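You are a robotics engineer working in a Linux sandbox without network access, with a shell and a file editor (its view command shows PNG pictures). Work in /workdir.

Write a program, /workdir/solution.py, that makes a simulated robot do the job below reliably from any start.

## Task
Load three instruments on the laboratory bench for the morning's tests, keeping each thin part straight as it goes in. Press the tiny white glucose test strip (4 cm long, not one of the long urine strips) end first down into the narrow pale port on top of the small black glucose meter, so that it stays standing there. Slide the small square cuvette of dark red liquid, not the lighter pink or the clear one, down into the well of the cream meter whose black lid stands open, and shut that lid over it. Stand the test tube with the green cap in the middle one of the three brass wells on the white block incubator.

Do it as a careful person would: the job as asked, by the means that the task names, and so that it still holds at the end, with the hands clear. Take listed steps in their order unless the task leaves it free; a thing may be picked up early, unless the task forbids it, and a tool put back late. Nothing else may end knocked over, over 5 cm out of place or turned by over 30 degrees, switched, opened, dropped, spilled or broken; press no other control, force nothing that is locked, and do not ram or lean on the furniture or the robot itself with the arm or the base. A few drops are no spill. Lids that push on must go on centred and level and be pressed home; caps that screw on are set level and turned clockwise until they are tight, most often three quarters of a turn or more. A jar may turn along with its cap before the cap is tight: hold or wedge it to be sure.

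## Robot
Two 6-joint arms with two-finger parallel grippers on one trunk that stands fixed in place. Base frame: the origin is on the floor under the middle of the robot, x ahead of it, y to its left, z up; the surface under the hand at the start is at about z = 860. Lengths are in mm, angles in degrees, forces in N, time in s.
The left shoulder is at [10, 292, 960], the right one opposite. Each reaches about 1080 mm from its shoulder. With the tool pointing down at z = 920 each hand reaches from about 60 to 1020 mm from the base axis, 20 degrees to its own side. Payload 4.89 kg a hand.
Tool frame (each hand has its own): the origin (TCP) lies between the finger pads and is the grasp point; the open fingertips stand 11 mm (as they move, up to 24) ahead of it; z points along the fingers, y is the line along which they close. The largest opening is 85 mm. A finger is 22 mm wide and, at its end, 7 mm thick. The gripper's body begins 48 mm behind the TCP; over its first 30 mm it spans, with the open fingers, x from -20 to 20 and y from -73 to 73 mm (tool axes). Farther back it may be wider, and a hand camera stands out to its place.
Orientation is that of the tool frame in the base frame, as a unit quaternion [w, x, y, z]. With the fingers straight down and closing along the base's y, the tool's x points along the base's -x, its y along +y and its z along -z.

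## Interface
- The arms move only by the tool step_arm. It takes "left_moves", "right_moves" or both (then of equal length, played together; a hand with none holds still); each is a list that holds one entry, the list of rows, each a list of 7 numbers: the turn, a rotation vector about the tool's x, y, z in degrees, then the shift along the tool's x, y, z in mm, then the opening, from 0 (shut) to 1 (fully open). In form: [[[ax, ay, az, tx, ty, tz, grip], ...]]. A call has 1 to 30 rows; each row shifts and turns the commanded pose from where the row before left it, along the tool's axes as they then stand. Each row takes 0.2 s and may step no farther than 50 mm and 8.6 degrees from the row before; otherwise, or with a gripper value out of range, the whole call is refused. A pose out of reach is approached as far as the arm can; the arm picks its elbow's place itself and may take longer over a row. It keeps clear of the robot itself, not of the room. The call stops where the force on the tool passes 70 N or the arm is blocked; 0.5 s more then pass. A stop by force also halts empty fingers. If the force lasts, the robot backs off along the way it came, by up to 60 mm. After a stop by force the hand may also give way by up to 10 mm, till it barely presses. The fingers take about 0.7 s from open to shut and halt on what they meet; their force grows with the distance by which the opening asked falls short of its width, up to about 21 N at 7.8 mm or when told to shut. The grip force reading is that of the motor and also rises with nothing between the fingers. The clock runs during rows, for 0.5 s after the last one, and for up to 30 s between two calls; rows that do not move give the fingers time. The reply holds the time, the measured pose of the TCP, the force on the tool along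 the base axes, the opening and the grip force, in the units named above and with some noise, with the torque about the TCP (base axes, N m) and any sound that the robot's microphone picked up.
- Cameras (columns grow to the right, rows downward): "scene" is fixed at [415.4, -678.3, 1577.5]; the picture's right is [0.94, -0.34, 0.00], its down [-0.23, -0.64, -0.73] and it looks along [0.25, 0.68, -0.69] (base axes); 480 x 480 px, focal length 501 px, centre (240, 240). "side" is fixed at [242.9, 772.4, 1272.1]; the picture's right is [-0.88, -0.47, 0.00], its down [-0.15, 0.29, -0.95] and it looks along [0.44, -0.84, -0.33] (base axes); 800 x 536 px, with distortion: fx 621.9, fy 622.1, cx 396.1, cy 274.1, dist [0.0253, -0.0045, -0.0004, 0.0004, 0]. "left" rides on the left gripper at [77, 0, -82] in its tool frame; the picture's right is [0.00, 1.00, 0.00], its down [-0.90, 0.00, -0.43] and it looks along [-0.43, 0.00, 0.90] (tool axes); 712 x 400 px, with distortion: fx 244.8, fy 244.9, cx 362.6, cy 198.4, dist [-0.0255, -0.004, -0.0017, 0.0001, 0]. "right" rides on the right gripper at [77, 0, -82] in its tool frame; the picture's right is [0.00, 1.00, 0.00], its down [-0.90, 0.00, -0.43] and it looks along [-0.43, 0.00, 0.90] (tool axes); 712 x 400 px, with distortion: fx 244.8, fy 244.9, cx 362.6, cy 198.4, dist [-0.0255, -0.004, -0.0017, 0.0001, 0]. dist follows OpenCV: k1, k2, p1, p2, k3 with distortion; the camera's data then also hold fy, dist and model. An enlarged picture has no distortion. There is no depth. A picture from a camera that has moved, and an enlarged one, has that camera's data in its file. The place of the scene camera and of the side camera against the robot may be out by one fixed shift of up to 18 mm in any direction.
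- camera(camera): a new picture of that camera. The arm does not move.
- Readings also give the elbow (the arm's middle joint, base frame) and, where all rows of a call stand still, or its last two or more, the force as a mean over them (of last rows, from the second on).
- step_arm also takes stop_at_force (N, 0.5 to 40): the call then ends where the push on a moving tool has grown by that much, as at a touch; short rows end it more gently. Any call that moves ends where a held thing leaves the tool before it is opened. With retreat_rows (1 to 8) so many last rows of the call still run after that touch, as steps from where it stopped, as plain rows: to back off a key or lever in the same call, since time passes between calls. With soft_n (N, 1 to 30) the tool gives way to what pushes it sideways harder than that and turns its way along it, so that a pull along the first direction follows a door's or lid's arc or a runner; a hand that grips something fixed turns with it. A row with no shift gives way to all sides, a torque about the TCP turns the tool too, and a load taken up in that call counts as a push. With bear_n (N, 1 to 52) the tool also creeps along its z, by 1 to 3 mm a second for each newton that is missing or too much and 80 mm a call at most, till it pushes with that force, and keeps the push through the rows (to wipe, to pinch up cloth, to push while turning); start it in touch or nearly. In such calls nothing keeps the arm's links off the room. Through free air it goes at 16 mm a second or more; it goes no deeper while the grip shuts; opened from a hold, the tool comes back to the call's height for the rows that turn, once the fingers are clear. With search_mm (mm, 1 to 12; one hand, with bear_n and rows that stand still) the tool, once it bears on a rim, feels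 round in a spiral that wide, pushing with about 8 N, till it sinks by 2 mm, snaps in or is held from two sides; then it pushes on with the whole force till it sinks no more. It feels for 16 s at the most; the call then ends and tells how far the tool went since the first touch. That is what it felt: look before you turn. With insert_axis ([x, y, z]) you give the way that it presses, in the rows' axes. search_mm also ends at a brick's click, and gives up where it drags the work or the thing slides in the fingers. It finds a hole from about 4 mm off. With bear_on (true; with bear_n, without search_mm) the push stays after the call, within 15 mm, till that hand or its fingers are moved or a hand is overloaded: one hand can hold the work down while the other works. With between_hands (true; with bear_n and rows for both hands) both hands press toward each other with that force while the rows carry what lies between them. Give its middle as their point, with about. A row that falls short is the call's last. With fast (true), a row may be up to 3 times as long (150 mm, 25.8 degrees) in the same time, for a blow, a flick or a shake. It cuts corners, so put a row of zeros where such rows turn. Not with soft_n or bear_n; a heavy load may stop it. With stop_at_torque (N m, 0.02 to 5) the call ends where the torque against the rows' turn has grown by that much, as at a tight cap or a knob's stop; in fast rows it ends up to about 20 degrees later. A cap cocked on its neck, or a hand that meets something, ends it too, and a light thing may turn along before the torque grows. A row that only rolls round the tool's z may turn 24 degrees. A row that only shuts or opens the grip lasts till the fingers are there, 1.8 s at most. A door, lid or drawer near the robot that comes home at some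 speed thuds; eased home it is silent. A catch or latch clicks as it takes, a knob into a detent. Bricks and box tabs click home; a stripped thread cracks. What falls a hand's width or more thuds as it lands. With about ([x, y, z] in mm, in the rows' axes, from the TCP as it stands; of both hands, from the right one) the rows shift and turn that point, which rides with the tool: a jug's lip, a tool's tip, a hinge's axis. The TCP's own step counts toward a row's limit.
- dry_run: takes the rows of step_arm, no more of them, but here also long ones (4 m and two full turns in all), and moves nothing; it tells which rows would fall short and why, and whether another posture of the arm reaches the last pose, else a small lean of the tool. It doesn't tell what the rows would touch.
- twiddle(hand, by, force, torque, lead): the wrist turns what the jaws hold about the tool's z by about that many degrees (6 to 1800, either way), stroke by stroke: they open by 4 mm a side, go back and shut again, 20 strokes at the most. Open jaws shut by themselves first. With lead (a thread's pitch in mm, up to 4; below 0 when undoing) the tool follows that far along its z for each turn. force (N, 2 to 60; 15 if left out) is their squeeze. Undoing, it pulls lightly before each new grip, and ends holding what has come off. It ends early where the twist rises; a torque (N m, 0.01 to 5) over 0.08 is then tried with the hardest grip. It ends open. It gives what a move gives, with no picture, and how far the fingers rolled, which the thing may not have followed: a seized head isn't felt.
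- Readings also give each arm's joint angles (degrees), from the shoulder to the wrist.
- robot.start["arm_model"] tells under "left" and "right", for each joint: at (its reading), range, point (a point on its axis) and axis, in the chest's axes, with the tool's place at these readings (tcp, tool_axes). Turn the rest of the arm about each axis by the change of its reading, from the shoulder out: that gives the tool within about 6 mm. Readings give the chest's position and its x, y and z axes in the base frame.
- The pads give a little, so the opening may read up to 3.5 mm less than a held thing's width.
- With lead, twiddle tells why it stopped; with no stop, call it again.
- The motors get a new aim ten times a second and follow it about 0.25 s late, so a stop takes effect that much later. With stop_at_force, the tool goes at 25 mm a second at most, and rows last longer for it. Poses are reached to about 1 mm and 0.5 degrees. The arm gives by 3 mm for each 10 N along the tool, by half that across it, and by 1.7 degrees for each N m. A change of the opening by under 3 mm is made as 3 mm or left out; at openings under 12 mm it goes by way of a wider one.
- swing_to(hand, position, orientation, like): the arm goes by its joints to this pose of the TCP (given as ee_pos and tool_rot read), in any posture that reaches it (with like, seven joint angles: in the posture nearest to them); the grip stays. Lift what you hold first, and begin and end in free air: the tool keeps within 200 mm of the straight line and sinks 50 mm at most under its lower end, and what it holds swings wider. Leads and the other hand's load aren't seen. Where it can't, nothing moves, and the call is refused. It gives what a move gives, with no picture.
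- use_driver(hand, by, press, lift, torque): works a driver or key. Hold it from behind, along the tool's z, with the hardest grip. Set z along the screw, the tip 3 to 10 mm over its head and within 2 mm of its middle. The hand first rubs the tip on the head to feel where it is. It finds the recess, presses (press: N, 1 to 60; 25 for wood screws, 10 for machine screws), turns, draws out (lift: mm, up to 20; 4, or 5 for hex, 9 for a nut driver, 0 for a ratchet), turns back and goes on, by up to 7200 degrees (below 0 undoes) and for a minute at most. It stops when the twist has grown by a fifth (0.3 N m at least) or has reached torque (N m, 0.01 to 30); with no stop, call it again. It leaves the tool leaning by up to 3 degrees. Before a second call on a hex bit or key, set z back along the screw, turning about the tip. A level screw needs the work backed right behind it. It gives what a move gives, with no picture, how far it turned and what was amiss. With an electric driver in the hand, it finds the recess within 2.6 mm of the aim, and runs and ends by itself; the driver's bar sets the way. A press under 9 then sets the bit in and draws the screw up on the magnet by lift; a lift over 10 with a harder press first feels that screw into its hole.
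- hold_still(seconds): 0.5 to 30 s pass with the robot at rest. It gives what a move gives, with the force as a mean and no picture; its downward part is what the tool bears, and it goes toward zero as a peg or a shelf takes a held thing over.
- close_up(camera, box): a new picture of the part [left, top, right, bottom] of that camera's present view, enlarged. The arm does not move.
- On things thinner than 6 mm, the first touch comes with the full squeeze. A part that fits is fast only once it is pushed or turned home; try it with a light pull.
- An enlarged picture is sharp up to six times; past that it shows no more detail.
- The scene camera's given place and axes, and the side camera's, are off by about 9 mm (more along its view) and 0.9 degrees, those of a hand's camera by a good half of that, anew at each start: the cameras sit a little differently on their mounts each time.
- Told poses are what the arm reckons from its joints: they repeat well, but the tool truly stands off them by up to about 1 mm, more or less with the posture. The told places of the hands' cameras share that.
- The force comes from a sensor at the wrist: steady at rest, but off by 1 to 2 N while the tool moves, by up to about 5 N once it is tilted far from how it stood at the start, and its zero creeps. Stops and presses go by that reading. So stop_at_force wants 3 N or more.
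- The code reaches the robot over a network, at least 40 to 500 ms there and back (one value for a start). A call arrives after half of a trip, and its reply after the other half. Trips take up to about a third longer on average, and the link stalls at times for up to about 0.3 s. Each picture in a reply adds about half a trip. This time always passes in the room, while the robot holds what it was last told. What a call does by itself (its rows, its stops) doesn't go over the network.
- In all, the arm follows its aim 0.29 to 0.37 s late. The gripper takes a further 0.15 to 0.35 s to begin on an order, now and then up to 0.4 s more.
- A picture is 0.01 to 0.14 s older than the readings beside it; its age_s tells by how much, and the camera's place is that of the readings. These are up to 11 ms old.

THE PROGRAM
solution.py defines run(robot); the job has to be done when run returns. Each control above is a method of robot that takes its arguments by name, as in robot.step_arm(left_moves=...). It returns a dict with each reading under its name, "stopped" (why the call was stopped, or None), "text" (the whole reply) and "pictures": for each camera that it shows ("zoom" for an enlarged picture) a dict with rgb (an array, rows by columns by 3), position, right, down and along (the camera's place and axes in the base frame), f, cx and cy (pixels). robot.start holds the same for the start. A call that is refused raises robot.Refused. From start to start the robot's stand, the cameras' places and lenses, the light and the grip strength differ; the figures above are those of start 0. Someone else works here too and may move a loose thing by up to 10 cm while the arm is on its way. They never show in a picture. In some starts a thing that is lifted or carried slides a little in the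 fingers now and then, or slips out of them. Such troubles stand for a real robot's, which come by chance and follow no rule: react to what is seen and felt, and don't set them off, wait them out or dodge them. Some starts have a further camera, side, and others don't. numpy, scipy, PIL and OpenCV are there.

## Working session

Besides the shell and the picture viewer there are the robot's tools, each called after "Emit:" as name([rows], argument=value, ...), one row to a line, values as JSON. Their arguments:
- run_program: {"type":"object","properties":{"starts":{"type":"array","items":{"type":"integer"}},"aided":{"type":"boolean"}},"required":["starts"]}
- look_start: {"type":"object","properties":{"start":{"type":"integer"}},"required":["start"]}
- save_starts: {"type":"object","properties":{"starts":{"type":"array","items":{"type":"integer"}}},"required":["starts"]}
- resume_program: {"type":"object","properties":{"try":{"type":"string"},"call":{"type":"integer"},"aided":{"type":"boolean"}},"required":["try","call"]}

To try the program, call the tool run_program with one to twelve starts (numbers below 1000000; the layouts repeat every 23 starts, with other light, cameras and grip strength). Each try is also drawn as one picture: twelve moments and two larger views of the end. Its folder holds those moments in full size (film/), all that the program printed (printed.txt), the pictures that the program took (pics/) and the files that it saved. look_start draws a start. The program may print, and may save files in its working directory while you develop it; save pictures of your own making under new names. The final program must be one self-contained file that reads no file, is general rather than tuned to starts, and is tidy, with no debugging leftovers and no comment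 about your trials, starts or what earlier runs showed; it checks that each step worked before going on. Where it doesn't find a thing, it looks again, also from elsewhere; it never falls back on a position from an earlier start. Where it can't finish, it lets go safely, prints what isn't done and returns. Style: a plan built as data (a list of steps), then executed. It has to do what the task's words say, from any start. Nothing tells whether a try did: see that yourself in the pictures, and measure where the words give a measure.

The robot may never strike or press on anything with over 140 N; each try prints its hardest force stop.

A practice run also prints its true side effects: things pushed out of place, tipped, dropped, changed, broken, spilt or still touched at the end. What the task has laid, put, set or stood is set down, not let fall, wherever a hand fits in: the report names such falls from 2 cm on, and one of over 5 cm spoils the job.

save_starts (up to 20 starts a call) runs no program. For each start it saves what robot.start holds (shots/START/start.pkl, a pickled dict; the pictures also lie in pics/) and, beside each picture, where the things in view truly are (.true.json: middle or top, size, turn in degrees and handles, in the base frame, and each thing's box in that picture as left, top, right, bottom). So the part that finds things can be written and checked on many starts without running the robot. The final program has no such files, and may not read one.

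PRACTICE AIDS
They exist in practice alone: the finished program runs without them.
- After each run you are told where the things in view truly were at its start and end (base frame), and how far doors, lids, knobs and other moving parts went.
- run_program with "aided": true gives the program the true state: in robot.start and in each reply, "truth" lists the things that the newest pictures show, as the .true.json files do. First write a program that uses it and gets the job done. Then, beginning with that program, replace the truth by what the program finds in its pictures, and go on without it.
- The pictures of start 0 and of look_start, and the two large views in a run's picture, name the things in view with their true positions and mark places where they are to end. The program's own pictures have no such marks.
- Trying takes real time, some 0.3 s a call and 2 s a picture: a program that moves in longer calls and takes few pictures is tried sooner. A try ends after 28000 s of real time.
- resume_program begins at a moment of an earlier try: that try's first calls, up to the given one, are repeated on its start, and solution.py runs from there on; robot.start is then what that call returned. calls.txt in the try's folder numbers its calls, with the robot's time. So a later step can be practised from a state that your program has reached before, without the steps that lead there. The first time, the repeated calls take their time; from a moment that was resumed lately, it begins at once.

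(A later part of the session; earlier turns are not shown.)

```bash
cd /workdir; sed -n '1,3p' runs/012_start2/trace.txt | cut -c1-110; awk '$2>=8 && $2<=48 || $2>=108 && $2<=142' runs/012_start2/trace.txt | sed 's/ F .*//' | awk 'NR%2==0' | cut -c1-110
```

```text
   1.3 1 calibrate 2 aim [ 376.7   91.5 1273.6] off [ 0.  -0.1  0. ] [-0. -0. -0.] F [-0.1, 0.0, -0.1] open 85
   3.7 2 go 7 aim [ 330.  250. 1150.] off [-0.6  0.6  0.3] [ 0.14 -0.34 -0.08] F [0.7, 0.3, -0.1] open 85.2 {}
   7.8 6 calibrate 2 aim [ 516.5 -218.3 1212.3] off [0.1 0.2 0. ] [0. 0. 0.] F [0.1, -0.5, 0.6] open 85.2 {}
  20.5 14 go 12 aim [ 539.21 -496.97 1040.  ] off [ 0.39  1.07 -0.2 ] [-0.08  0.24 -0.01]
  24.6 17 go 4 aim [ 539.44 -419.97  999.98] off [0.16 1.07 0.12] [-0.08  0.24 -0.17]
  28.7 20 go 1 aim [ 539.44 -419.97 1040.  ] off [ 0.26  0.87 -0.4 ] [-0.16  0.16 -0.17]
  37.1 24 go 12 aim [ 539.25 -457.53 1040.  ] off [-0.15  0.03 -0.8 ] [-0.    0.16  0.05]
  42.0 27 go 3 aim [ 639.07 -380.31  983.  ] off [-0.57  0.41 -0.2 ] [-0.    0.16  0.05]
  46.8 30 go 3 aim [ 639.42 -380.38  936.56] off [-0.12  0.98  0.14] [ 0.    0.16 -0.16]
  52.0 33 pick 2 aim [ 639.42 -380.38  906.56] off [-0.12  0.88  0.14] [ 0.    0.16 -0.16]
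  55.6 35 go 1 aim [ 639.42 -380.38  998.96] off [ 0.08  0.78 -0.46] [ 0.08  0.24 -0.16]
  61.0 39 go 4 aim [ 559.44 -419.38  983.96] off [-0.34  1.08 -0.36] [-0.08  0.06 -0.23]
  65.0 41 go 4 aim [ 559.3 -418.3  991.7] off [ 0.1 -0.1 -0.1] [-0.08  0.06 -0.23]
  70.0 45 go 4 aim [ 559.46 -419.06  984.71] off [ 0.24 -0.14 -0.61] [-0.08  0.06 -0.23]
  74.9 47 insert 9 aim [ 559.46 -419.06  957.32] off [ 0.14 -0.24  5.38] [-0.08  0.06 -0.23]
 177.0 108 shut_lid 24 aim [781.47 -80.51 989.61] off [-2.27  0.11  0.09] [ 0.06 -0.16  0.05]
 181.3 110 go 2 aim [ 759.17  -80.54 1009.68] off [-0.17  0.04 -1.18] [ 0.16 -0.16  0.  ]
 186.5 113 go 3 aim [ 650.    -80.52 1059.05] off [-0.6   0.02 -1.55] [ 0.16 -0.16  0.  ]
 192.1 115 go 8 aim [ 650.  130. 1120.] off [-0.5  0.9  2.3] [-0.11 -0.02  0.03]
 197.0 119 go 4 aim [ 797.74   99.49 1118.28] off [0.16 1.41 2.12] [ 0.03 -0.24  0.17]
 200.6 122 go 3 aim [ 848.11  149.12 1105.27] off [0.19 1.38 2.93] [ 0.03 -0.24  0.17]
 205.6 125 go 5 aim [ 650.    149.12 1105.27] off [-0.6   1.08  1.63] [ 0.03 -0.35  0.17]
 211.4 129 go 4 aim [ 542.53  398.85 1025.09] off [-0.03  0.35  1.31] [-0.09 -0.21 -0.18]
 216.8 133 go 4 aim [ 543.46  448.97 1025.09] off [-0.26  0.23  1.41] [ 0.   -0.24 -0.02]
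 222.0 136 go 3 aim [543.74 449.03 989.81] off [-0.24 -0.03  0.89] [-0.13 -0.13 -0.18]
 227.1 139 pick 2 aim [543.74 449.03 959.81] off [0.06 0.37 1.29] [-0.17 -0.13 -0.29]
 231.3 141 go 2 aim [ 543.74  449.03 1095.66] off [-0.84 -0.03  2.14] [-0.17 -0.13 -0.29]
```

```bash
cd /workdir && ls && cat build.sh && wc -l src/*.py && cat src/a_geometry.py src/b_vision.py
```

```text
__pycache__
build.sh
dev
pics
runs
shots
solution.py
src
start0
#!/bin/sh
cd /workdir; cat src/*.py > solution.py
[ "$1" = debug ] && cat dev/footer.py >> solution.py
python3 -m py_compile solution.py && echo built $(wc -l < solution.py)
   83 src/a_geometry.py
  234 src/b_vision.py
  130 src/c_things.py
  112 src/d_arm.py
  235 src/e_steps.py
   77 src/f_plan.py
  871 total
"""Loads three bench instruments: strip into the glucose meter, cuvette into the
haemoglobin meter (then its lid is shut), green-capped tube into the incubator.

All places come from the hand cameras. A thing is spotted by its colours in a wide
picture and then measured by fitting the outline of its model to close-ups.
Lengths are in mm, angles in degrees, poses are 4 x 4 matrices in the base frame.
"""
from collections import namedtuple
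from itertools import chain, product

import cv2
import numpy as np
from scipy.ndimage import map_coordinates
from scipy.optimize import least_squares
from scipy.spatial.transform import Rotation


# ---------------------------------------------------------------- geometry

def pose(position=(0, 0, 0), turn=(0, 0, 0)):
    """The pose with this position and this rotation vector."""
    matrix = np.eye(4)
    matrix[:3, :3] = Rotation.from_rotvec(turn, degrees=True).as_matrix()
    matrix[:3, 3] = position
    return matrix


def shift(x=0.0, y=0.0, z=0.0):
    return pose((x, y, z))


def turn(x=0.0, y=0.0, z=0.0):
    return pose(turn=(x, y, z))


def inverse(matrix):
    return np.linalg.inv(matrix)


def apply(matrix, points):
    return np.asarray(points, float) @ matrix[:3, :3].T + matrix[:3, 3]


def rotation_vector(matrix):
    return Rotation.from_matrix(matrix[:3, :3]).as_rotvec(degrees=True)


def distance(first, second):
    return float(np.linalg.norm(first[:3, 3] - second[:3, 3]))


def angle(first, second):
    return float(np.linalg.norm(rotation_vector(inverse(first) @ second)))


def box(xs, ys, zs, radius=0.0):
    """Points whose hull is the box with these ranges and rounded edges."""
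    ranges = np.sort(np.array([xs, ys, zs], float)) + [radius, -radius]
    corners = np.array(list(product(*ranges)))
    if not radius:
        return corners
    ball = np.array([v for v in product((-1, -0.5, 0, 0.5, 1), repeat=3) if max(map(abs, v)) == 1])
    ball = radius * ball / np.linalg.norm(ball, axis=1, keepdims=True)
    return (corners[:, None] + ball).reshape(-1, 3)


def circle(radius, z, y=0.0, count=36):
    around = np.linspace(0, 2 * np.pi, count, endpoint=False)
    return np.array([(radius * np.cos(a), y + radius * np.sin(a), z) for a in around])


def lathe(profile, y=0.0):
    """Points whose hull is the upright round body with these (radius, height) pairs."""
    return np.vstack([circle(radius, z, y) for radius, z in profile])


def grid(xs, ys, zs):
    return np.array(list(product(xs, ys, zs)), float)


def hand(tilt=0.0, yaw=0.0):
    """The tool pointing down, its fingers tipped forward by `tilt` and then turned by `yaw`."""
    return turn(z=yaw) @ turn(y=180 - tilt)


# ---------------------------------------------------------------- pictures

def ramp(values, low, high):
    return np.clip((values - low) / (high - low), 0, 1)


# Tones are linear in the colours and serve to find outlines.
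TONES = {
    'light': lambda r, g, b: (r + g + b) / 3,
    'dark': lambda r, g, b: -(r + g + b) / 3,
    'red': lambda r, g, b: r - (g + b) / 2,
    'green': lambda r, g, b: g - (r + b) / 2,
    'yellow': lambda r, g, b: (r + g) / 2 - b,
    'purple': lambda r, g, b: 0.3 * r + 0.6 * b - g,
}

# Colours go from 0 to 1 and serve to tell one thing from another.
COLOURS = {
    'black': lambda r, g, b: ramp(np.max([r, g, b], 0), 0.45, 0.25),
    'pale': lambda r, g, b: ramp(np.min([r, g, b], 0), 0.35, 0.6),
    'purple': lambda r, g, b: (ramp(((r + b) / 2 - g) / (g + 0.1), 0.03, 0.13)
                               * ramp(b - r, -0.02, 0.01) * ramp(r - g, -0.04, -0.01)),
    'deep red': lambda r, g, b: ramp((np.maximum(g, b) + 0.02) / (r + 0.02), 0.52, 0.4),
    'green': lambda r, g, b: ramp((g - np.maximum(r, b)) / (g + 0.05), 0.1, 0.25),
    'brass': lambda r, g, b: ramp((r - b) / (r + 0.05), 0.25, 0.45) * ramp((g - b) / (r + 0.05), 0.08, 0.18),
}


def told_pose(picture):
    """Where the robot reckons the camera was for this picture."""
    axes = np.column_stack([picture[key] for key in ('right', 'down', 'along')])
    return pose(picture['position'], rotation_vector(axes))


class Camera:
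    """The lens that took a picture, at a pose."""

    def __init__(self, picture, place):
        self.place = place
        self.focal = np.array([picture['f'], picture.get('fy', picture['f'])])
        self.centre = np.array([picture['cx'], picture['cy']]) - 0.5
        self.distortion = picture.get('dist', np.zeros(5))
        self.size = np.array(np.shape(picture['rgb'])[1::-1])

    def project(self, points):
        local = apply(inverse(self.place), points)
        x, y = (local[..., i] / np.maximum(local[..., 2], 1) for i in (0, 1))
        k1, k2, p1, p2, k3 = self.distortion
        r2 = np.minimum(x * x + y * y, 3.5)
        radial = 1 + r2 * (k1 + r2 * (k2 + r2 * k3))
        bent = np.stack([x * radial + 2 * p1 * x * y + p2 * (r2 + 2 * x * x),
                         y * radial + 2 * p2 * x * y + p1 * (r2 + 2 * y * y)], -1)
        return bent * self.focal + self.centre

    def scale(self, point):
        """Pixels for each mm at this point."""
        return self.focal[0] / max(apply(inverse(self.place), point)[2], 1)

    def shows(self, pixels, margin=3):
        return np.all((pixels > margin) & (pixels < self.size - 1 - margin), -1)

    def frame(self, points, margin):
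        """The box of the picture round these points, with `margin` mm to spare."""
        pixels = self.project(points)
        low, high = pixels.min(0), pixels.max(0)
        half = (high - low) / 2 + margin * self.scale(points.mean(0))
        half = self.size * np.clip(np.max(half / self.size), 1 / 12, 1 / 2)
        middle = np.clip((low + high) / 2, half, self.size - half)
        return [int(round(value)) for value in (*(middle - half), *(middle + half))]


class View(Camera):
    """A picture with its camera; colours are scaled so that pale greys are about 1."""

    def __init__(self, picture, place):
        super().__init__(picture, place)
        rgb = np.asarray(picture['rgb'], np.float32)
        self.rgb = rgb / self.white(rgb)
        self.maps = {}

    @staticmethod
    def white(rgb):
        pixels = rgb[::4, ::4].reshape(-1, 3)
        high, low = pixels.max(1), pixels.min(1)
        grey = (high > 0.5 * np.percentile(high, 95)) & (high < 250) & (low > 0.75 * high)
        return np.median(pixels[grey], 0) if grey.sum() > 100 else np.float32([180, 180, 180])

    def sample(self, rule, pixels, blur=1.0):
        """What the rule makes of the colours at these pixels."""
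        if (rule, blur) not in self.maps:
            self.maps[rule, blur] = rule(*cv2.split(cv2.GaussianBlur(self.rgb, (0, 0), blur)))
        return map_coordinates(self.maps[rule, blur], [pixels[..., 1], pixels[..., 0]], order=1, mode='nearest')


# ---------------------------------------------------------------- spotting by colour

# Points of a thing, in its own frame, that have a colour or (wanted=False) lack it.
Probe = namedtuple('Probe', 'colour points wanted', defaults=[True])


def agreement(view, probe, points):
    """How well the picture bears a probe out, for each set of its placed points."""
    pixels = view.project(points)
    found = view.sample(COLOURS[probe.colour], pixels, 0.7)
    return np.mean((found if probe.wanted else 1 - found) * view.shows(pixels), -1)


def likeness(view, probes, placed):
    return min(agreement(view, probe, apply(placed, probe.points)) for probe in probes)


def sightings(view, probes, height, count=5):
    """The likeliest poses, best first, of an upright thing whose origin is at this height."""
    span = np.arange(-340, 340, 2.5)
    spots = np.stack(np.meshgrid(span + view.place[0, 3], span + view.place[1, 3], height), -1).reshape(-1, 3)
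    spots = spots[agreement(view, probes[0], spots[:, None] + probes[0].points) > 0.15]
    found = []
    for yaw in range(-40, 41, 10):
        kept, score = spots, np.full(len(spots), 1 - abs(yaw) / 400)
        for probe in probes:
            score = score * agreement(view, probe, kept[:, None] + apply(turn(z=yaw), probe.points))
            kept, score = kept[score > 0.12], score[score > 0.12]
        found.append(np.column_stack([score, np.full(len(kept), yaw), kept]))
    found, best = np.vstack(found), []
    while len(found) and len(best) < count:
        top = found[np.argmax(found[:, 0])]
        near = np.linalg.norm(found[:, 2:] - top[2:], axis=1) < 25
        peak = found[near & (found[:, 0] > 0.9 * top[0])].mean(0)
        best.append(pose(peak[2:], (0, 0, peak[1])))
        found = found[~near]
    return best


# ---------------------------------------------------------------- fitting outlines

# A convex part shows more of its tone than what lies round it. `clean` picks the
# points of its outline where that holds.
Part = namedtuple('Part', 'points tone clean', defaults=[None])
Outline = namedtuple('Outline', 'view tone points normals')
Fit = namedtuple('Fit', 'pose quality')

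FAINTEST_EDGE = 0.008


def outline(view, part, placed, spacing=4.0):
    """Evenly spaced model points on the part's outline, with their outward normals in the picture."""
    pixels = view.project(apply(placed, part.points))
    ring = cv2.convexHull(pixels.astype(np.float32), returnPoints=False)[:, 0]
    ring = np.append(ring, ring[0])
    sides = np.diff(pixels[ring], axis=0)
    lengths = np.linalg.norm(sides, axis=1) + 1e-9
    marks = np.append(0, np.cumsum(lengths))
    stations = np.arange(spacing / 2, marks[-1], max(spacing, marks[-1] / 1000))
    side = np.searchsorted(marks, stations) - 1
    points = np.column_stack([np.interp(stations, marks, part.points[ring, i]) for i in range(3)])
    normals = (sides / lengths[:, None])[side, ::-1] * [1, -1]
    good = view.shows(view.project(apply(placed, points)), 6)
    if part.clean:
        good &= part.clean(*points.T)
    return Outline(view, TONES[part.tone], points[good], normals[good])


def outlines(views, parts, placed):
    lines = [outline(view, part, placed) for view in views for part in parts]
    return [line for line in lines if len(line.points)]


def best_offset(lines, placed, reach):
    """The shift in one picture, up to `reach` mm, that lays the outlines on the strongest edges."""
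    view = lines[0].view
    span = reach * view.scale(apply(placed, lines[0].points.mean(0)))
    steps = np.linspace(-span, span, 2 * int(np.clip(span / 1.5, 1, 30)) + 1)
    offsets = np.array(list(product(steps, steps)))
    score = np.zeros(len(offsets))
    stride = 1 + sum(len(line.points) for line in lines) // 120
    for line in lines:
        pixels = view.project(apply(placed, line.points[::stride]))[:, None] + offsets
        across = 3 * line.normals[::stride, None]
        fall = view.sample(line.tone, pixels - across, 2.0) - view.sample(line.tone, pixels + across, 2.0)
        score += np.clip(fall, -0.25, 0.25).sum(0)
    return offsets[np.argmax(score)]


def find_edges(line, pixels, span):
    """For each pixel the strongest fall of the tone along its normal, and whether there is one."""
    steps = np.arange(-span - 1, span + 1.1, 0.5)
    across = pixels[:, None] + steps[:, None] * line.normals[:, None]
    sideways = (line.normals[:, ::-1] * [1, -1])[:, None]
    profile = np.mean([line.view.sample(line.tone, across + s * sideways) for s in (-1.5, 0, 1.5)], 0)
    fall = (profile[:, :-4] - profile[:, 4:]) / 2
    peak = np.argmax(fall, 1)
    inner = np.clip(peak, 1, fall.shape[1] - 2)
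    before, top, after = (fall[np.arange(len(fall)), inner + i] for i in (-1, 0, 1))
    between = np.clip((before - after) / (2 * (before - 2 * top + after) - 1e-9), -1, 1)
    along = steps[inner + 2] + 0.5 * between
    return pixels + along[:, None] * line.normals, (peak == inner) & (top > FAINTEST_EDGE)


def fit(views, parts, guess, freedom, reach=6.0):
    """The pose near the guess that lays the parts' outlines on the edges in the views.

    `freedom` is how far the guess may be out, along and about its own axes. The
    quality is the share of the outline that lies on an edge, in the worst view.
    """
    freedom = np.array(freedom, float)
    change = np.zeros(6)

    def changed(values):
        return guess @ pose(*(values * freedom).reshape(2, 3))

    def misses(values):
        placed = changed(values)
        return np.concatenate([np.sum((line.view.project(apply(placed, line.points)) - edges) * line.normals, 1)
                               for line, edges in zip(lines, targets)])

    for number, span in enumerate((8, 7, 6, 5, 4, 4)):
        placed = changed(change)
        lines = outlines(views, parts, placed)
        if len({line.view for line in lines}) < len(views):
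            return Fit(guess, 0.0)
        offsets = {view: best_offset([line for line in lines if line.view is view], placed, reach)
                   if reach and number == 0 else 0 for view in views}
        starts = [line.view.project(apply(placed, line.points)) + offsets[line.view] for line in lines]
        targets, found = zip(*[find_edges(line, start, span) for line, start in zip(lines, starts)])
        found = np.concatenate(found)
        weights = found * 1.0
        for _ in range(3):
            change = least_squares(lambda values: np.append(weights * misses(values), 3 * values), change).x
            weights = found / np.hypot(1, misses(change) / (span / 3))
    owners = np.concatenate([[views.index(line.view)] * len(line.points) for line in lines])
    on_edge = found & (np.abs(misses(change)) < 2.5)
    return Fit(changed(change), min(on_edge[owners == i].mean() for i in range(len(views))))
```

```bash
cd /workdir && cat src/c_things.py src/d_arm.py
```

```text
# ---------------------------------------------------------------- the things

BENCH = 860.0


def finger_parts():
    """The pads of the fully open fingers and their grey backings, in the tool frame."""
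    arc = np.linspace(0, np.pi / 2, 7)
    profile = [(side * (6.09 + 4.83 * np.cos(a)), 6.19 + 4.83 * np.sin(a)) for side in (-1, 1) for a in arc]
    profile += [(-10.92, -26), (10.92, -26)]
    pads = [Part(np.array([(x, side * y, z) for x, z in profile for y in (42.49, 44.02)]), 'dark',
                 lambda x, y, z: z > -24) for side in (-1, 1)]
    backings = [Part(grid([10.92], [side * 44.02, side * 49.1], [-26, 0]), 'light',
                     lambda x, y, z: (z > -23) & (z < -3) & (abs(y) > 47)) for side in (-1, 1)]
    return pads + backings


FINGERS = finger_parts()

# Tool poses from which the bench is searched, given for the left hand; the right one mirrors them.
OVER_BARE_BENCH = [shift(x, y, 1150) @ hand(-30) for x, y in ((330, 250), (330, 380), (400, 180))]
OVER_FRONT_ROW = [shift(x, y, 1100) @ hand() for x, y in
                  ((540, 400), (540, 130), (620, 280), (620, 520), (620, 20), (440, 450), (440, 100))]
BEFORE_BACK_ROW = [shift(x, y, 1120) @ hand(30) for x, y in ((720, 130), (680, 20), (680, 230), (600, 100))]

# A thing's frame is upright, with x away from the robot. Its origin is the middle of an item's
# foot or of a holder's floor, so a seated item has its holder's pose. `height` is that of the
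# origin over the bench, `depth` that of the hole in which it lies, and `looks` are the tool
# poses in the thing's frame from which it is measured.
Thing = namedtuple('Thing', 'name height depth core surroundings parts stations looks')

# How an item is held: the tool's pose in its frame, the opening before the grip and in it,
# what shows of the item in the fingers, and how far it may have moved there.
Grip = namedtuple('Grip', 'tool opening width parts freedom')

STRIP_GRIP = Grip(
    tool=shift(z=44) @ hand(yaw=-90), opening=30, width=(0.7, 3.5),
    parts=[Part(box((-0.8, 0.8), (-3.5, 3.5), (0, 16)), 'light', lambda x, y, z: (z < 9) & (y > 3.4))],
    freedom=(0.3, 0.05, 4, 0.01, 0.01, 0.01))

STRIP = Thing(
    'the glucose strip', height=4, depth=14,
    core=[Probe('purple', grid([0], [2.5], [22.5]))],
    surroundings=[Probe('purple', circle(10, 20, count=10), False), Probe('pale', grid([-8, 8], [-10, 10], [14]))],
    parts=[Part(box((-1, 1), (-3.45, 3.45), (18.5, 27)), 'purple', lambda x, y, z: z < 26.5)],
    stations=OVER_FRONT_ROW,
    looks=[shift(-100, -77, 75) @ STRIP_GRIP.tool, shift(z=30) @ STRIP_GRIP.tool])

PORT = Thing(
    "the glucose meter's port", height=60, depth=14,
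    core=[Probe('pale', grid([-8, 8], [-8, 8], [14]))],
    surroundings=[Probe('black', grid([-18, -8, 2], [-32, -26], [0])),
                  Probe('black', grid([-18, -8, 2], [26, 32], [0])),
                  Probe('black', grid([-17], [-18, 0, 18], [0]))],
    parts=[Part(box((-12, 12), (-14.1, 14.1), (-2, 14), 1), 'light', lambda x, y, z: z > 3),
           Part(grid([-1.22, 1.22], [-3.96, 3.96], [13.7]), 'dark')],
    stations=OVER_FRONT_ROW,
    looks=[shift(-20, -77, 45) @ STRIP_GRIP.tool, shift(-20, 0, 36) @ STRIP_GRIP.tool])

CUVETTE_BODY = box((-6.18, 6.18), (-6.18, 6.18), (0.5, 39.3))
CUVETTE_NECK = Part(grid([-6.18], [-6.18, 6.18], [30, 39.3]), 'red', lambda x, y, z: z > 39.2)

CUVETTE_GRIP = Grip(
    tool=shift(z=39) @ hand(30) @ shift(z=-12), opening=32, width=(10, 15),
    parts=[Part(CUVETTE_BODY, 'red', lambda x, y, z: z < 30), CUVETTE_NECK],
    freedom=(0.3, 0.3, 4, 0.3, 0.5, 0.01))

CUVETTE = Thing(
    'the dark red cuvette', height=5, depth=15,
    core=[Probe('deep red', grid([-6], [0], [27, 33]))],
    surroundings=[Probe('pale', grid([-3, 3], [-3, 3], [46])),
                  Probe('deep red', grid([-6], [-14, 14], [24, 34]), False),
                  Probe('deep red', grid([10], [-8, 0, 8], [50]), False)],
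    parts=[Part(CUVETTE_BODY, 'red', lambda x, y, z: (z > 23) & (z < 38.5)), CUVETTE_NECK],
    stations=OVER_FRONT_ROW[1:] + OVER_FRONT_ROW[:1],
    looks=[shift(-15, 0, 90) @ hand(10), shift(z=35) @ CUVETTE_GRIP.tool])

WELL = Thing(
    "the cream meter's well", height=72, depth=20,
    core=[Probe('black', grid([-20], [-22, 0, 22], [20]))],
    surroundings=[Probe('pale', grid([-40, -60], [-25, 0, 25], [-3])),
                  Probe('pale', grid([-25, -10], [-52], [-3])),
                  Probe('pale', grid([-25, -10], [52], [-3])),
                  Probe('black', grid([-29], [-24, 24], [4, 14])),
                  Probe('black', grid([0, 20], [-23, 23], [20]))],
    parts=[Part(box((-28.9, 28.9), (-29.8, 29.8), (-3.5, 19.5), 1), 'dark', lambda x, y, z: x < -5)],
    stations=BEFORE_BACK_ROW,
    looks=[shift(-60, -55, 60) @ CUVETTE_GRIP.tool, shift(-20, 45, 50) @ CUVETTE_GRIP.tool,
           shift(z=40) @ CUVETTE_GRIP.tool])

TUBE_CAP = lathe([(7.7, 83), (7.7, 99.7), (6.7, 100.7)])

TUBE_GRIP = Grip(
    tool=shift(z=88) @ hand(40) @ shift(z=-10), opening=32, width=(11, 18),
    parts=[Part(lathe([(1, 1.5), (2.8, 2.2), (4.2, 3.4), (5.1, 5), (5.4, 6.8), (5.4, 14)]), 'purple',
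                lambda x, y, z: z < 10),
           Part(TUBE_CAP, 'green', lambda x, y, z: (z < 83.2) & (abs(y) < 6))],
    freedom=(0.3, 0.3, 4, 1, 1, 0.01))

TUBE = Thing(
    'the green-capped tube', height=5, depth=35,
    core=[Probe('green', grid([-3], [-3, 3], [90, 96]))],
    surroundings=[Probe('green', circle(4.5, 100, count=6)),
                  Probe('green', circle(14, 100, count=12)[[9, 10, 11, 0, 1, 2, 3]], False),
                  Probe('green', grid([-6], [0], [60, 70]), False)],
    parts=[Part(TUBE_CAP, 'green')],
    stations=OVER_FRONT_ROW,
    looks=[shift(-10, -50, 160) @ hand(10), shift(-10, 50, 160) @ hand(10), shift(z=35) @ TUBE_GRIP.tool])

BRASS_WELL = Thing(
    'the middle brass well', height=88, depth=37,
    core=[Probe('brass', grid([-16], [y - 6, y + 6], [12, 25])) for y in (0, -44, 44)],
    surroundings=[Probe('brass', grid([12], [-44, 0, 44], [37])),
                  Probe('brass', grid([0], [-22, 22], [30]), False),
                  Probe('brass', grid([0], [-70, 70], [20, 30]), False),
                  Probe('brass', grid([34], [-44, 0, 44], [37]), False)],
    parts=[Part(lathe([(16.5, 0), (16.5, 35.5), (15.6, 37)], y), 'yellow', lambda x, y, z: z > 12)
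           for y in (-44, 0, 44)],
    stations=BEFORE_BACK_ROW,
    looks=[shift(-50, -50, 75) @ TUBE_GRIP.tool, shift(z=62) @ TUBE_GRIP.tool])

# The lid, in a frame that turns with it about the hinge; shut, it has the well's axes.
HINGE = shift(x=43)
LID = [Part(box((-82.5, -2), (-39.9, 39.9), (-0.3, 54), 1), 'dark', lambda x, y, z: x < -25)]
LID_TAB = (-103, 0, 46.5)
LID_TAB_WIDTH = (40, 48)
LID_HAND = hand(48) @ shift(-4, 0, -19)
LID_LOOK = shift(-85, 0, 128) @ hand(48)


# ---------------------------------------------------------------- the arms

FULL_OPENING = 85.0
MOST_ROWS = 30
LANE_X = 650.0      # up to here the wrist is clear of the shelf, however the tool is turned
CLEAR_HEIGHT = 140  # over the bench: all that stands in the lane is lower


class Setback(Exception):
    """A step did not work out; its job may be begun again."""


class Arm:
    """One arm with its gripper and its camera."""

    def __init__(self, robot, side):
        self.robot, self.side = robot, side
        self.read(robot.start)
        self.aim = self.pose
        self.jaws = 1.0
        self.load = None
        self.lens = robot.start['pictures'][side]
        self.told_mount = self.mount = inverse(self.pose) @ told_pose(self.lens)

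    def read(self, reply):
        w, x, y, z = reply[f'{self.side}_tool_rot']
        self.pose = pose(reply[f'{self.side}_ee_pos'], Rotation.from_quat([x, y, z, w]).as_rotvec(degrees=True))
        self.opening = reply[f'{self.side}_opening']

    def own_side(self, left_pose):
        """This arm's counterpart of a pose of the left hand."""
        mirror = np.diag([1, 1 if self.side == 'left' else -1, 1, 1])
        return mirror @ left_pose @ mirror

    def play(self, rows, **options):
        """Plays rows; tells why they were stopped, or None. A lost load is a setback."""
        rows = [[*map(float, row), self.jaws] for row in rows]
        reply = self.robot.step_arm(**{f'{self.side}_moves': [rows]}, **options)
        self.read(reply)
        stopped = reply['stopped']
        if stopped:
            on_line = 'lies on' in stopped
            self.aim = pose(self.pose[:3, 3], rotation_vector(self.aim if on_line else self.pose))
        if self.load and ('left the tool' in (stopped or '') or self.opening < self.load.grip.width[0]):
            name, self.load = self.load.item.name, None
            raise Setback(f'{name} slipped out of the fingers')
        return stopped

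    def move(self, goal, step=45.0, rest=1, **options):
        """Goes straight to the goal; tells whether it got there without being stopped."""
        count = int(np.ceil(max(distance(self.aim, goal) / step, angle(self.aim, goal) / 8, 1)))
        travel, spin = (goal[:3, 3] - self.aim[:3, 3]) / count, rotation_vector(inverse(self.aim) @ goal) / count
        rows = []
        for _ in range(count):
            rows.append([*spin, *(self.aim[:3, :3].T @ travel)])
            self.aim = shift(*travel) @ self.aim @ turn(*spin)
            if len(rows) == MOST_ROWS - rest:
                if self.play(rows, **options):
                    return False
                rows = []
        if self.play(rows + [np.zeros(6)] * max(rest, not rows), **options):
            return False
        if distance(self.pose, goal) > 8:
            self.aim = self.pose
            return False
        return True

    def go(self, goal, **options):
        """Goes straight to the goal, which nothing should hinder."""
        if not self.move(goal, **options):
            raise Setback(f'the {self.side} arm was held up on its way')

    def travel(self, goal):
        """Goes to the goal over what stands between: a short way directly, else along the lane."""
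        start = self.aim
        top = max(start[2, 3], goal[2, 3])
        if distance(start, goal) < 160 and angle(start, goal) < 35:
            corners = [shift(z=top - end[2, 3]) @ end for end in (start, goal)]
        else:
            hang = self.load.grip.tool[2, 3] if self.load else 40
            lane = BENCH + CLEAR_HEIGHT + hang
            corners = [shift(min(LANE_X - end[0, 3], 0), 0, max(lane - end[2, 3], 0)) @ end for end in (start, goal)]
        for corner in corners:
            if all(distance(corner, end) > 12 for end in (self.aim, goal)):
                self.go(corner, rest=0)
        self.go(goal, rest=2)

    def set_jaws(self, opening):
        self.jaws = float(min(opening / FULL_OPENING, 1))
        self.play([np.zeros(6)] * 2)

    def view(self, picture):
        """The view of a picture just taken, which also tells the tool's pose at rest."""
        self.pose = told_pose(picture) @ inverse(self.told_mount)
        return View(picture, self.pose @ self.mount)

    def picture(self):
        return self.view(self.robot.camera(camera=self.side)['pictures'][self.side])

    def close_up(self, parts, placed, margin=8.0):
        """An enlarged picture of where these parts or probes would be at this pose."""
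        points = apply(placed, np.vstack([part.points for part in parts]))
        frame = Camera(self.lens, self.pose @ self.mount).frame(points, margin)
        return self.view(self.robot.close_up(camera=self.side, box=frame)['pictures']['zoom'])

    def hand_close_up(self, parts, placed, margin=8.0):
        """The same for what rides with the hand, with poses in the tool frame."""
        view = self.close_up(parts, self.pose @ placed, margin)
        view.place = self.mount
        return view
```

```bash
cd /workdir && cat src/e_steps.py src/f_plan.py dev/footer.py dev/ed.py dev/sum.py
```

```text
# ---------------------------------------------------------------- finding and measuring

# What an arm holds, and the item's pose in the tool frame.
Load = namedtuple('Load', 'item grip in_hand')

UPRIGHT = (8, 8, 4, 0.01, 0.01, 12)  # how far a standing thing may be from a guess
GOOD_FIT = 0.6
GOOD_LIKENESS = 0.55


def recognise(views, thing, guess, freedom=UPRIGHT):
    """The thing's pose, if both its outline and its own colour are there near the guess."""
    found = fit(views, thing.parts, guess, freedom)
    if found.quality > GOOD_FIT and all(likeness(view, thing.core, found.pose) > GOOD_LIKENESS for view in views):
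        return found.pose
    return None


def glance(arm, thing, guess, freedom):
    """Looks for the thing near the guess without moving."""
    return recognise([arm.close_up(thing.parts + thing.core, guess)], thing, guess, freedom)


def spot(arm, thing):
    """Looks for the thing anywhere in the camera's view without moving."""
    probes = thing.core + thing.surroundings
    for guess in sightings(arm.picture(), probes, BENCH + thing.height):
        view = arm.close_up(thing.parts + probes, guess)
        place = recognise([view], thing, guess, (8, 8, 0.3, 0.01, 0.01, 8))
        if place is not None and likeness(view, probes, place) > GOOD_LIKENESS:
            return place
    return None


def measure(arm, thing, guess):
    """The thing's pose from close-ups taken at its looks; the arm ends at the last of them."""
    views = []
    for look in thing.looks:
        arm.travel(guess @ look)
        views.append(arm.close_up(thing.parts + thing.core, guess))
        place = recognise(views, thing, guess)
        if place is None:
            return None
    return place


def search(arm, thing):
    """Yields poses that the thing seems to have, looking from one station after another."""
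    for station in thing.stations:
        arm.travel(arm.own_side(station))
        place = spot(arm, thing)
        if place is not None:
            yield place


def locate(arm, places, thing):
    """Measures the thing where it was last seen; if it is gone from there, searches for it."""
    for guess in chain([places.pop(thing.name)] if thing.name in places else [], search(arm, thing)):
        place = measure(arm, thing, guess)
        if place is not None and distance(place, guess) + angle(place, guess) / 2 > 6:
            place = measure(arm, thing, place)
        if place is not None:
            places[thing.name] = place
            return place
    raise Setback(f'{thing.name} was not found')


def approach(arm, places, thing):
    """Goes to the thing's last look and checks its pose from there; if it has moved, locates it anew."""
    if thing.name in places:
        known = places[thing.name]
        arm.travel(known @ thing.looks[-1])
        now = glance(arm, thing, known, (8, 8, 0.001, 0.001, 0.001, 3))
        if now is not None and distance(now, known) < 1.5:
            places[thing.name] = shift(*(now - known)[:3, 3] / 2) @ known
            return places[thing.name]
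    return locate(arm, places, thing)


def measure_load(arm):
    """Follows up how the held item has moved in the fingers."""
    item, grip, in_hand = arm.load
    found = fit([arm.hand_close_up(grip.parts, in_hand)], grip.parts, in_hand, grip.freedom)
    if found.quality > GOOD_FIT:
        arm.load = Load(item, grip, found.pose)


def lid_angle(arm, well):
    """How far the lid stands open, from its outline."""
    arm.travel(well @ LID_LOOK)
    swept = [Part(apply(turn(y=tilt), LID[0].points), 'dark') for tilt in (0, 45, 95)]
    view = arm.close_up(swept, well @ HINGE, margin=5)
    best = max((fit([view], LID, well @ HINGE @ turn(y=tilt), (0.7, 0.7, 0.7, 0.01, 6, 0.3), reach=0)
                for tilt in range(0, 100, 5)), key=lambda found: found.quality)
    if best.quality < GOOD_FIT:
        raise Setback('the lid was not made out')
    return rotation_vector(inverse(well) @ best.pose)[1]


# ---------------------------------------------------------------- steps

def calibrate(arm, places):
    """Finds how the camera really sits on the hand, from the open fingers' outlines."""
    arm.set_jaws(FULL_OPENING)
    for station in OVER_BARE_BENCH:
        arm.travel(arm.own_side(station))
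        both = arm.hand_close_up(FINGERS, pose(), margin=20)
        starts = [shift(*(depth * arm.mount[:3, 2])) for depth in (0, -7, 7, -14, 14, -21, 21)]
        found = max((fit([both], FINGERS, start, (8, 8, 8, 2, 2, 2), reach=15) for start in starts),
                    key=lambda rough: rough.quality)
        views = [arm.hand_close_up(FINGERS[side::2], found.pose, margin=4) for side in (0, 1)]
        found = fit(views, FINGERS, found.pose, (8, 8, 8, 2, 2, 2), reach=0)
        if found.quality > 0.85:
            arm.mount = inverse(found.pose) @ arm.mount
            return
    raise Setback('the camera does not make out the fingers')


def find(arm, places, thing):
    """Measures the thing, unless its place is known."""
    if thing.name not in places:
        locate(arm, places, thing)


def pick(arm, places, item, grip):
    """Takes the item and draws it straight up out of its stand."""
    if arm.load:
        return
    arm.set_jaws(grip.opening)
    place = locate(arm, places, item)
    arm.travel(shift(z=30) @ place @ grip.tool)
    arm.go(place @ grip.tool, step=10, rest=2, stop_at_force=5)
    if likeness(arm.close_up(item.parts, place), item.core, place) < GOOD_LIKENESS:
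        raise Setback(f'{item.name} is not between the fingers')
    error = inverse(place @ grip.tool) @ arm.pose
    held_at = grip.tool @ pose(error[:3, 3] * (1, 0, 1), rotation_vector(error) * (0, 1, 0))
    arm.set_jaws(0)
    if not grip.width[0] < arm.opening < grip.width[1]:
        raise Setback(f'the fingers did not close on {item.name}')
    arm.load = Load(item, grip, inverse(held_at))
    arm.go(shift(z=item.depth + 35) @ arm.aim, step=8, rest=0)


def foot_height(arm, place):
    """How far the held item's foot is above the floor of the holder at this place."""
    return (inverse(place) @ arm.pose @ arm.load.in_hand)[2, 3]


def lower_into(arm, holder, place):
    """Lowers the held item gently down the holder's axis; tells whether it went into the hole."""
    seated = place @ inverse(arm.load.in_hand)
    arm.go(shift(z=holder.depth + 8) @ seated, step=10, stop_at_force=4)
    arm.move(shift(z=holder.depth - 5) @ seated, step=2, rest=0, stop_at_force=3.5)
    return foot_height(arm, place) < holder.depth - 3.5


def learn_from_touch(arm, holder, place):
    """The camera gives only the line of sight to the item's foot; resting on the rim tells where on it."""
    item, grip, in_hand = arm.load
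    sight = in_hand[:3, 3] - arm.mount[:3, 3]
    too_high = foot_height(arm, place) - holder.depth
    if abs(too_high) < 6:
        arm.load = Load(item, grip, shift(*(sight * too_high / -(arm.pose[2, :3] @ sight))) @ in_hand)


def feel_into(arm, holder, place):
    """With the held item on the holder's rim, feels round for the hole."""
    down = [float(value) for value in arm.pose[:3, :3].T @ (0, 0, -1)]
    arm.play([np.zeros(6)] * 2, bear_n=4, search_mm=4, insert_axis=down)
    arm.aim = pose(arm.pose[:3, 3], rotation_vector(arm.aim))
    return foot_height(arm, place) < holder.depth - 3.5


def insert(arm, places, holder):
    """Slides the held item down to the floor of the holder and lets go of it there."""
    for attempt, sideways in enumerate((0, 0, 0, 0)):
        place = approach(arm, places, holder)
        measure_load(arm)
        if lower_into(arm, holder, place @ shift(y=sideways)) or attempt >= 2 and feel_into(arm, holder, place):
            break
        learn_from_touch(arm, holder, place)
        arm.go(shift(z=15) @ arm.aim, step=5)
    else:
        raise Setback(f'{arm.load.item.name} did not go into {holder.name}')
    arm.move(shift(z=-foot_height(arm, place) - 6) @ arm.aim, step=2, stop_at_force=6)
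    item, grip, _ = arm.load
    places[item.name], arm.load = place, None
    arm.set_jaws(grip.opening)
    arm.go(shift(z=35) @ place @ grip.tool, step=12, rest=2)


def confirm_seated(arm, places, item, holder):
    """Checks that the item stands on the holder's floor."""
    place = places[holder.name]
    now = glance(arm, item, place, (1, 1, 6, 1, 1, 1))
    if now is None:
        raise Setback(f'{item.name} is not seen in {holder.name}')
    places[item.name] = now
    if now[2, 3] - place[2, 3] > 4:
        raise Setback(f'{item.name} is not down in {holder.name}')


def shut_lid(arm, places):
    """Takes the lid by the sides of its tab, leads it down along its arc and presses it home."""
    arm.set_jaws(64)
    well = approach(arm, places, WELL)
    start = lid_angle(arm, well)
    if start < 2:
        return

    def at(tilt):
        return well @ shift(*apply(HINGE @ turn(y=tilt), LID_TAB)) @ LID_HAND

    arm.go(at(start) @ shift(z=-25), rest=0)
    arm.go(at(start), step=6, stop_at_force=5)
    arm.set_jaws(0)
    if not LID_TAB_WIDTH[0] < arm.opening < LID_TAB_WIDTH[1]:
        raise Setback("the fingers did not close on the lid's tab")
    for tilt in np.linspace(start, 6, int(start // 10) + 2)[1:]:
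        arm.go(at(tilt), step=5, rest=0, stop_at_force=35)
    arm.move(at(-2), step=0.7, stop_at_force=12)
    arm.set_jaws(64)
    arm.go(arm.aim @ shift(z=-30), step=15, rest=0)


def confirm_shut(arm, places):
    if lid_angle(arm, places[WELL.name]) > 3:
        raise Setback('the lid is not shut')


def withdraw(arm, places):
    """Takes the hand clear of the instruments."""
    arm.travel(arm.own_side(shift(400, 280, 1150) @ hand()))


# ---------------------------------------------------------------- the plan

# A step is an action and what it acts on. After a setback a job's steps are begun again.
Job = namedtuple('Job', 'name side steps needs', defaults=[None])

ATTEMPTS = 2


def loading(item, grip, holder):
    return [(find, holder), (pick, item, grip), (insert, holder), (confirm_seated, item, holder)]


PLAN = [
    Job('check the left camera', 'left', [(calibrate,)]),
    Job('check the right camera', 'right', [(calibrate,)]),
    Job('press the strip into the glucose meter', 'right', loading(STRIP, STRIP_GRIP, PORT), 'check the right camera'),
    Job('slide the cuvette into its meter', 'right', loading(CUVETTE, CUVETTE_GRIP, WELL), 'check the right camera'),
    Job('shut the lid', 'right', [(shut_lid,), (confirm_shut,)], 'slide the cuvette into its meter'),
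    Job('take the right hand clear', 'right', [(withdraw,)]),
    Job('stand the tube in the incubator', 'left', loading(TUBE, TUBE_GRIP, BRASS_WELL), 'check the left camera'),
    Job('take the left hand clear', 'left', [(withdraw,)]),
]


def back_off(arm):
    """Frees the hand after a setback; what it holds stays in it."""
    if not arm.load:
        arm.set_jaws(max(32, arm.opening + 15 * (arm.jaws == 0)))
    if arm.aim[2, 3] < 1100:
        arm.move(shift(-15 * (arm.aim[0, 3] > LANE_X + 100), 0, 35) @ arm.aim, step=10)


def put_back(arm, places):
    """Stands what the hand still holds back where it was taken from."""
    item, grip, in_hand = arm.load
    seated = places[item.name] @ inverse(in_hand)
    arm.travel(shift(z=item.depth + 20) @ seated)
    arm.move(shift(z=-5) @ seated, step=3, stop_at_force=4)
    arm.load = None
    arm.set_jaws(grip.opening)
    arm.move(shift(z=40) @ arm.aim, step=12)


def attempt(robot, actions, arm, places):
    """Runs the actions in turn; tells what stopped them, or None."""
    try:
        for action, *things in actions:
            action(arm, places, *things)
    except (Setback, robot.Refused) as trouble:
        return str(trouble)
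    return None


def run(robot):
    arms = {side: Arm(robot, side) for side in ('left', 'right')}
    places, undone = {}, {}
    for job in PLAN:
        arm = arms[job.side]
        if job.needs in undone:
            undone[job.name] = f'could not {job.needs}'
            continue
        for _ in range(ATTEMPTS):
            trouble = attempt(robot, job.steps, arm, places)
            if not trouble:
                break
            print(f'Setback: {trouble}.')
            attempt(robot, [(lambda arm, places: back_off(arm),)], arm, places)
        else:
            undone[job.name] = trouble
            if arm.load:
                attempt(robot, [(put_back,)], arm, places)
    for name, reason in undone.items():
        print(f'Not done: {name} ({reason}).')
    if not undone:
        print('All three instruments are loaded and the lid is shut.')


# ---- development logger
import pickle as _pk, sys as _sys
_LOG = []; _TXT = open('dev.txt', 'w'); _S = {}
_TRUE = {STRIP.name: ('glucose strip', -20), PORT.name: ('glucose meter strip port', 0), CUVETTE.name: ('sample cuvette', -23), WELL.name: ('haemoglobin meter cuvette well', 0), TUBE.name: ('reagent tube', -50), BRASS_WELL.name: ('block incubator middle well', 0)}
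np.set_printoptions(precision=2, suppress=True, linewidth=200)
def _say(*a): print('%6.1f' % _S.get('clock', 0), *a, file=_TXT, flush=True)
def _vec(T): return np.r_[T[:3, 3], rotation_vector(T)]
def _true(name):
    n, dz = _TRUE[name]
    for t in _S.get('truth') or []:
        if t['name'] == n: return np.array(t.get('centre', t.get('top'))) + [0, 0, dz], t.get('tilt'), t.get('yaw')
    return np.zeros(3), None, None
class _Robot:
    def __init__(s, r): s.r = r; s.start = r.start; s.Refused = r.Refused; s.n = 0
    def __getattr__(s, k):
        def call(**kw):
            rep = getattr(s.r, k)(**kw); s.n += 1
            _S['truth'] = rep.get('truth') or _S.get('truth'); _S['clock'] = rep.get('clock', _S.get('clock', 0))
            if k == 'step_arm':
                h = 'left' if 'left_moves' in kw else 'right'
                _S['F'] = rep[h + '_ft_force']
                snd = [l for l in rep['text'].split('\n') if 'heard' in l]
                if rep['stopped'] or snd: _say('   call', s.n, 'STOP', (rep['stopped'] or '')[:110], rep[h + '_ee_pos'], rep[h + '_ft_force'], rep[h + '_opening'], snd)
            return rep
        return call
_fit = fit
def fit(views, parts, guess, freedom, reach=6.0):
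    f = _fit(views, parts, guess, freedom, reach); _S['fit'] = (views, parts, guess, freedom, f); return f
def _keep(tag):
    views, parts, guess, freedom, f = _S['fit']
    _LOG.append(dict(tag=tag, guess=guess, freedom=freedom, pose=f.pose, quality=f.quality, truth=_S.get('truth'), clock=_S.get('clock'), views=[(v.raw, v.place) for v in views]))
    return '#%d' % (len(_LOG) - 1)
_vi = View.__init__
def _vinit(s, picture, place): _vi(s, picture, place); s.raw = picture
View.__init__ = _vinit
_rec = recognise
def recognise(views, thing, guess, *a):
    p = _rec(views, thing, guess, *a); f = _S['fit'][4]; t = _true(thing.name)
    _say(_keep(thing.name), _sys._getframe(2).f_code.co_name[:7], thing.name[-9:], len(views), 'OK' if p is not None else 'no', 'q %.2f' % f.quality, 'like', np.array([likeness(v, thing.core, f.pose) for v in views]), 'err', f.pose[:3, 3] - t[0], 'yaw %.1f' % _vec(f.pose)[5])
    return p
_ml = measure_load
def measure_load(arm):
    old = arm.load.in_hand; _ml(arm); f = _S['fit'][4]; t = _true(arm.load.item.name)
    _say(_keep('load ' + arm.load.item.name), 'load q %.2f' % f.quality, 'moved', _vec(inverse(old) @ f.pose), 'err', (arm.pose @ f.pose)[:3, 3] - t[0], 'tilt', t[1], 'open', arm.opening)
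_la = lid_angle
def lid_angle(arm, well):
    try: a = None; a = _la(arm, well); return a
    finally: _say(_keep('lid'), 'lid', a)
_li = lower_into
def lower_into(arm, holder, place):
    r = _li(arm, holder, place); _say('lower', r, (inverse(place) @ arm.pose @ arm.load.in_hand)[:3, 3]); return r
_play = Arm.play; _TR = open('trace.txt', 'w')
def _p(s, rows, **o):
    aim = s.aim
    try: return _play(s, rows, **o)
    finally: print('%6.1f' % _S['clock'], s.robot.n, _sys._getframe(2).f_code.co_name, len(rows), 'aim', aim[:3, 3], 'off', s.pose[:3, 3] - aim[:3, 3], _vec(inverse(aim) @ s.pose)[3:], 'F', _S['F'], 'open', s.opening, o, file=_TR, flush=True)
Arm.play = _p
_run = run
def run(robot):
    try: _run(_Robot(robot))
    finally: _pk.dump(_LOG, open('fits.pkl', 'wb'))
def sub(f,a,b,n=1):
    f='/workdir/'+f; s=open(f).read(); assert a in s,(f,a); open(f,'w').write(s.replace(a,b) if n==0 else s.replace(a,b,n))
def between(f,a,b,new):
    f='/workdir/'+f; s=open(f).read(); i=s.index(a); j=s.index(b,i) if b else len(s); open(f,'w').write(s[:i]+new+s[j:])
import sys,glob,re
for d in sorted(glob.glob(f'/workdir/runs/{sys.argv[1]}_start*'),key=lambda d:int(d.split('start')[1])):
    L=open(d+'/dev.txt').read().split('\n'); out=[]
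    for l in L:
        if 'left the tool' in l: out.append('SLIP'+re.search(r'\[.*?\]',l).group(0))
        elif 'blocked' in l or 'heard' in l: out.append(l[:7]+l[l.find('STOP'):][:150])
        elif ' lower ' in l: out.append('L'+l.split('lower ')[1][0])
        elif ' load q' in l:
            m=re.search(r'q (\S+) moved \[(.*?)\]',l); out.append('ld(%s,%.1f)'%(m.group(1),float(m.group(2).split()[2])))
        elif ' lid ' in l: out.append('lid'+l.split('lid ')[1][:4])
    print(d.split('/')[-1],' '.join(out))
```

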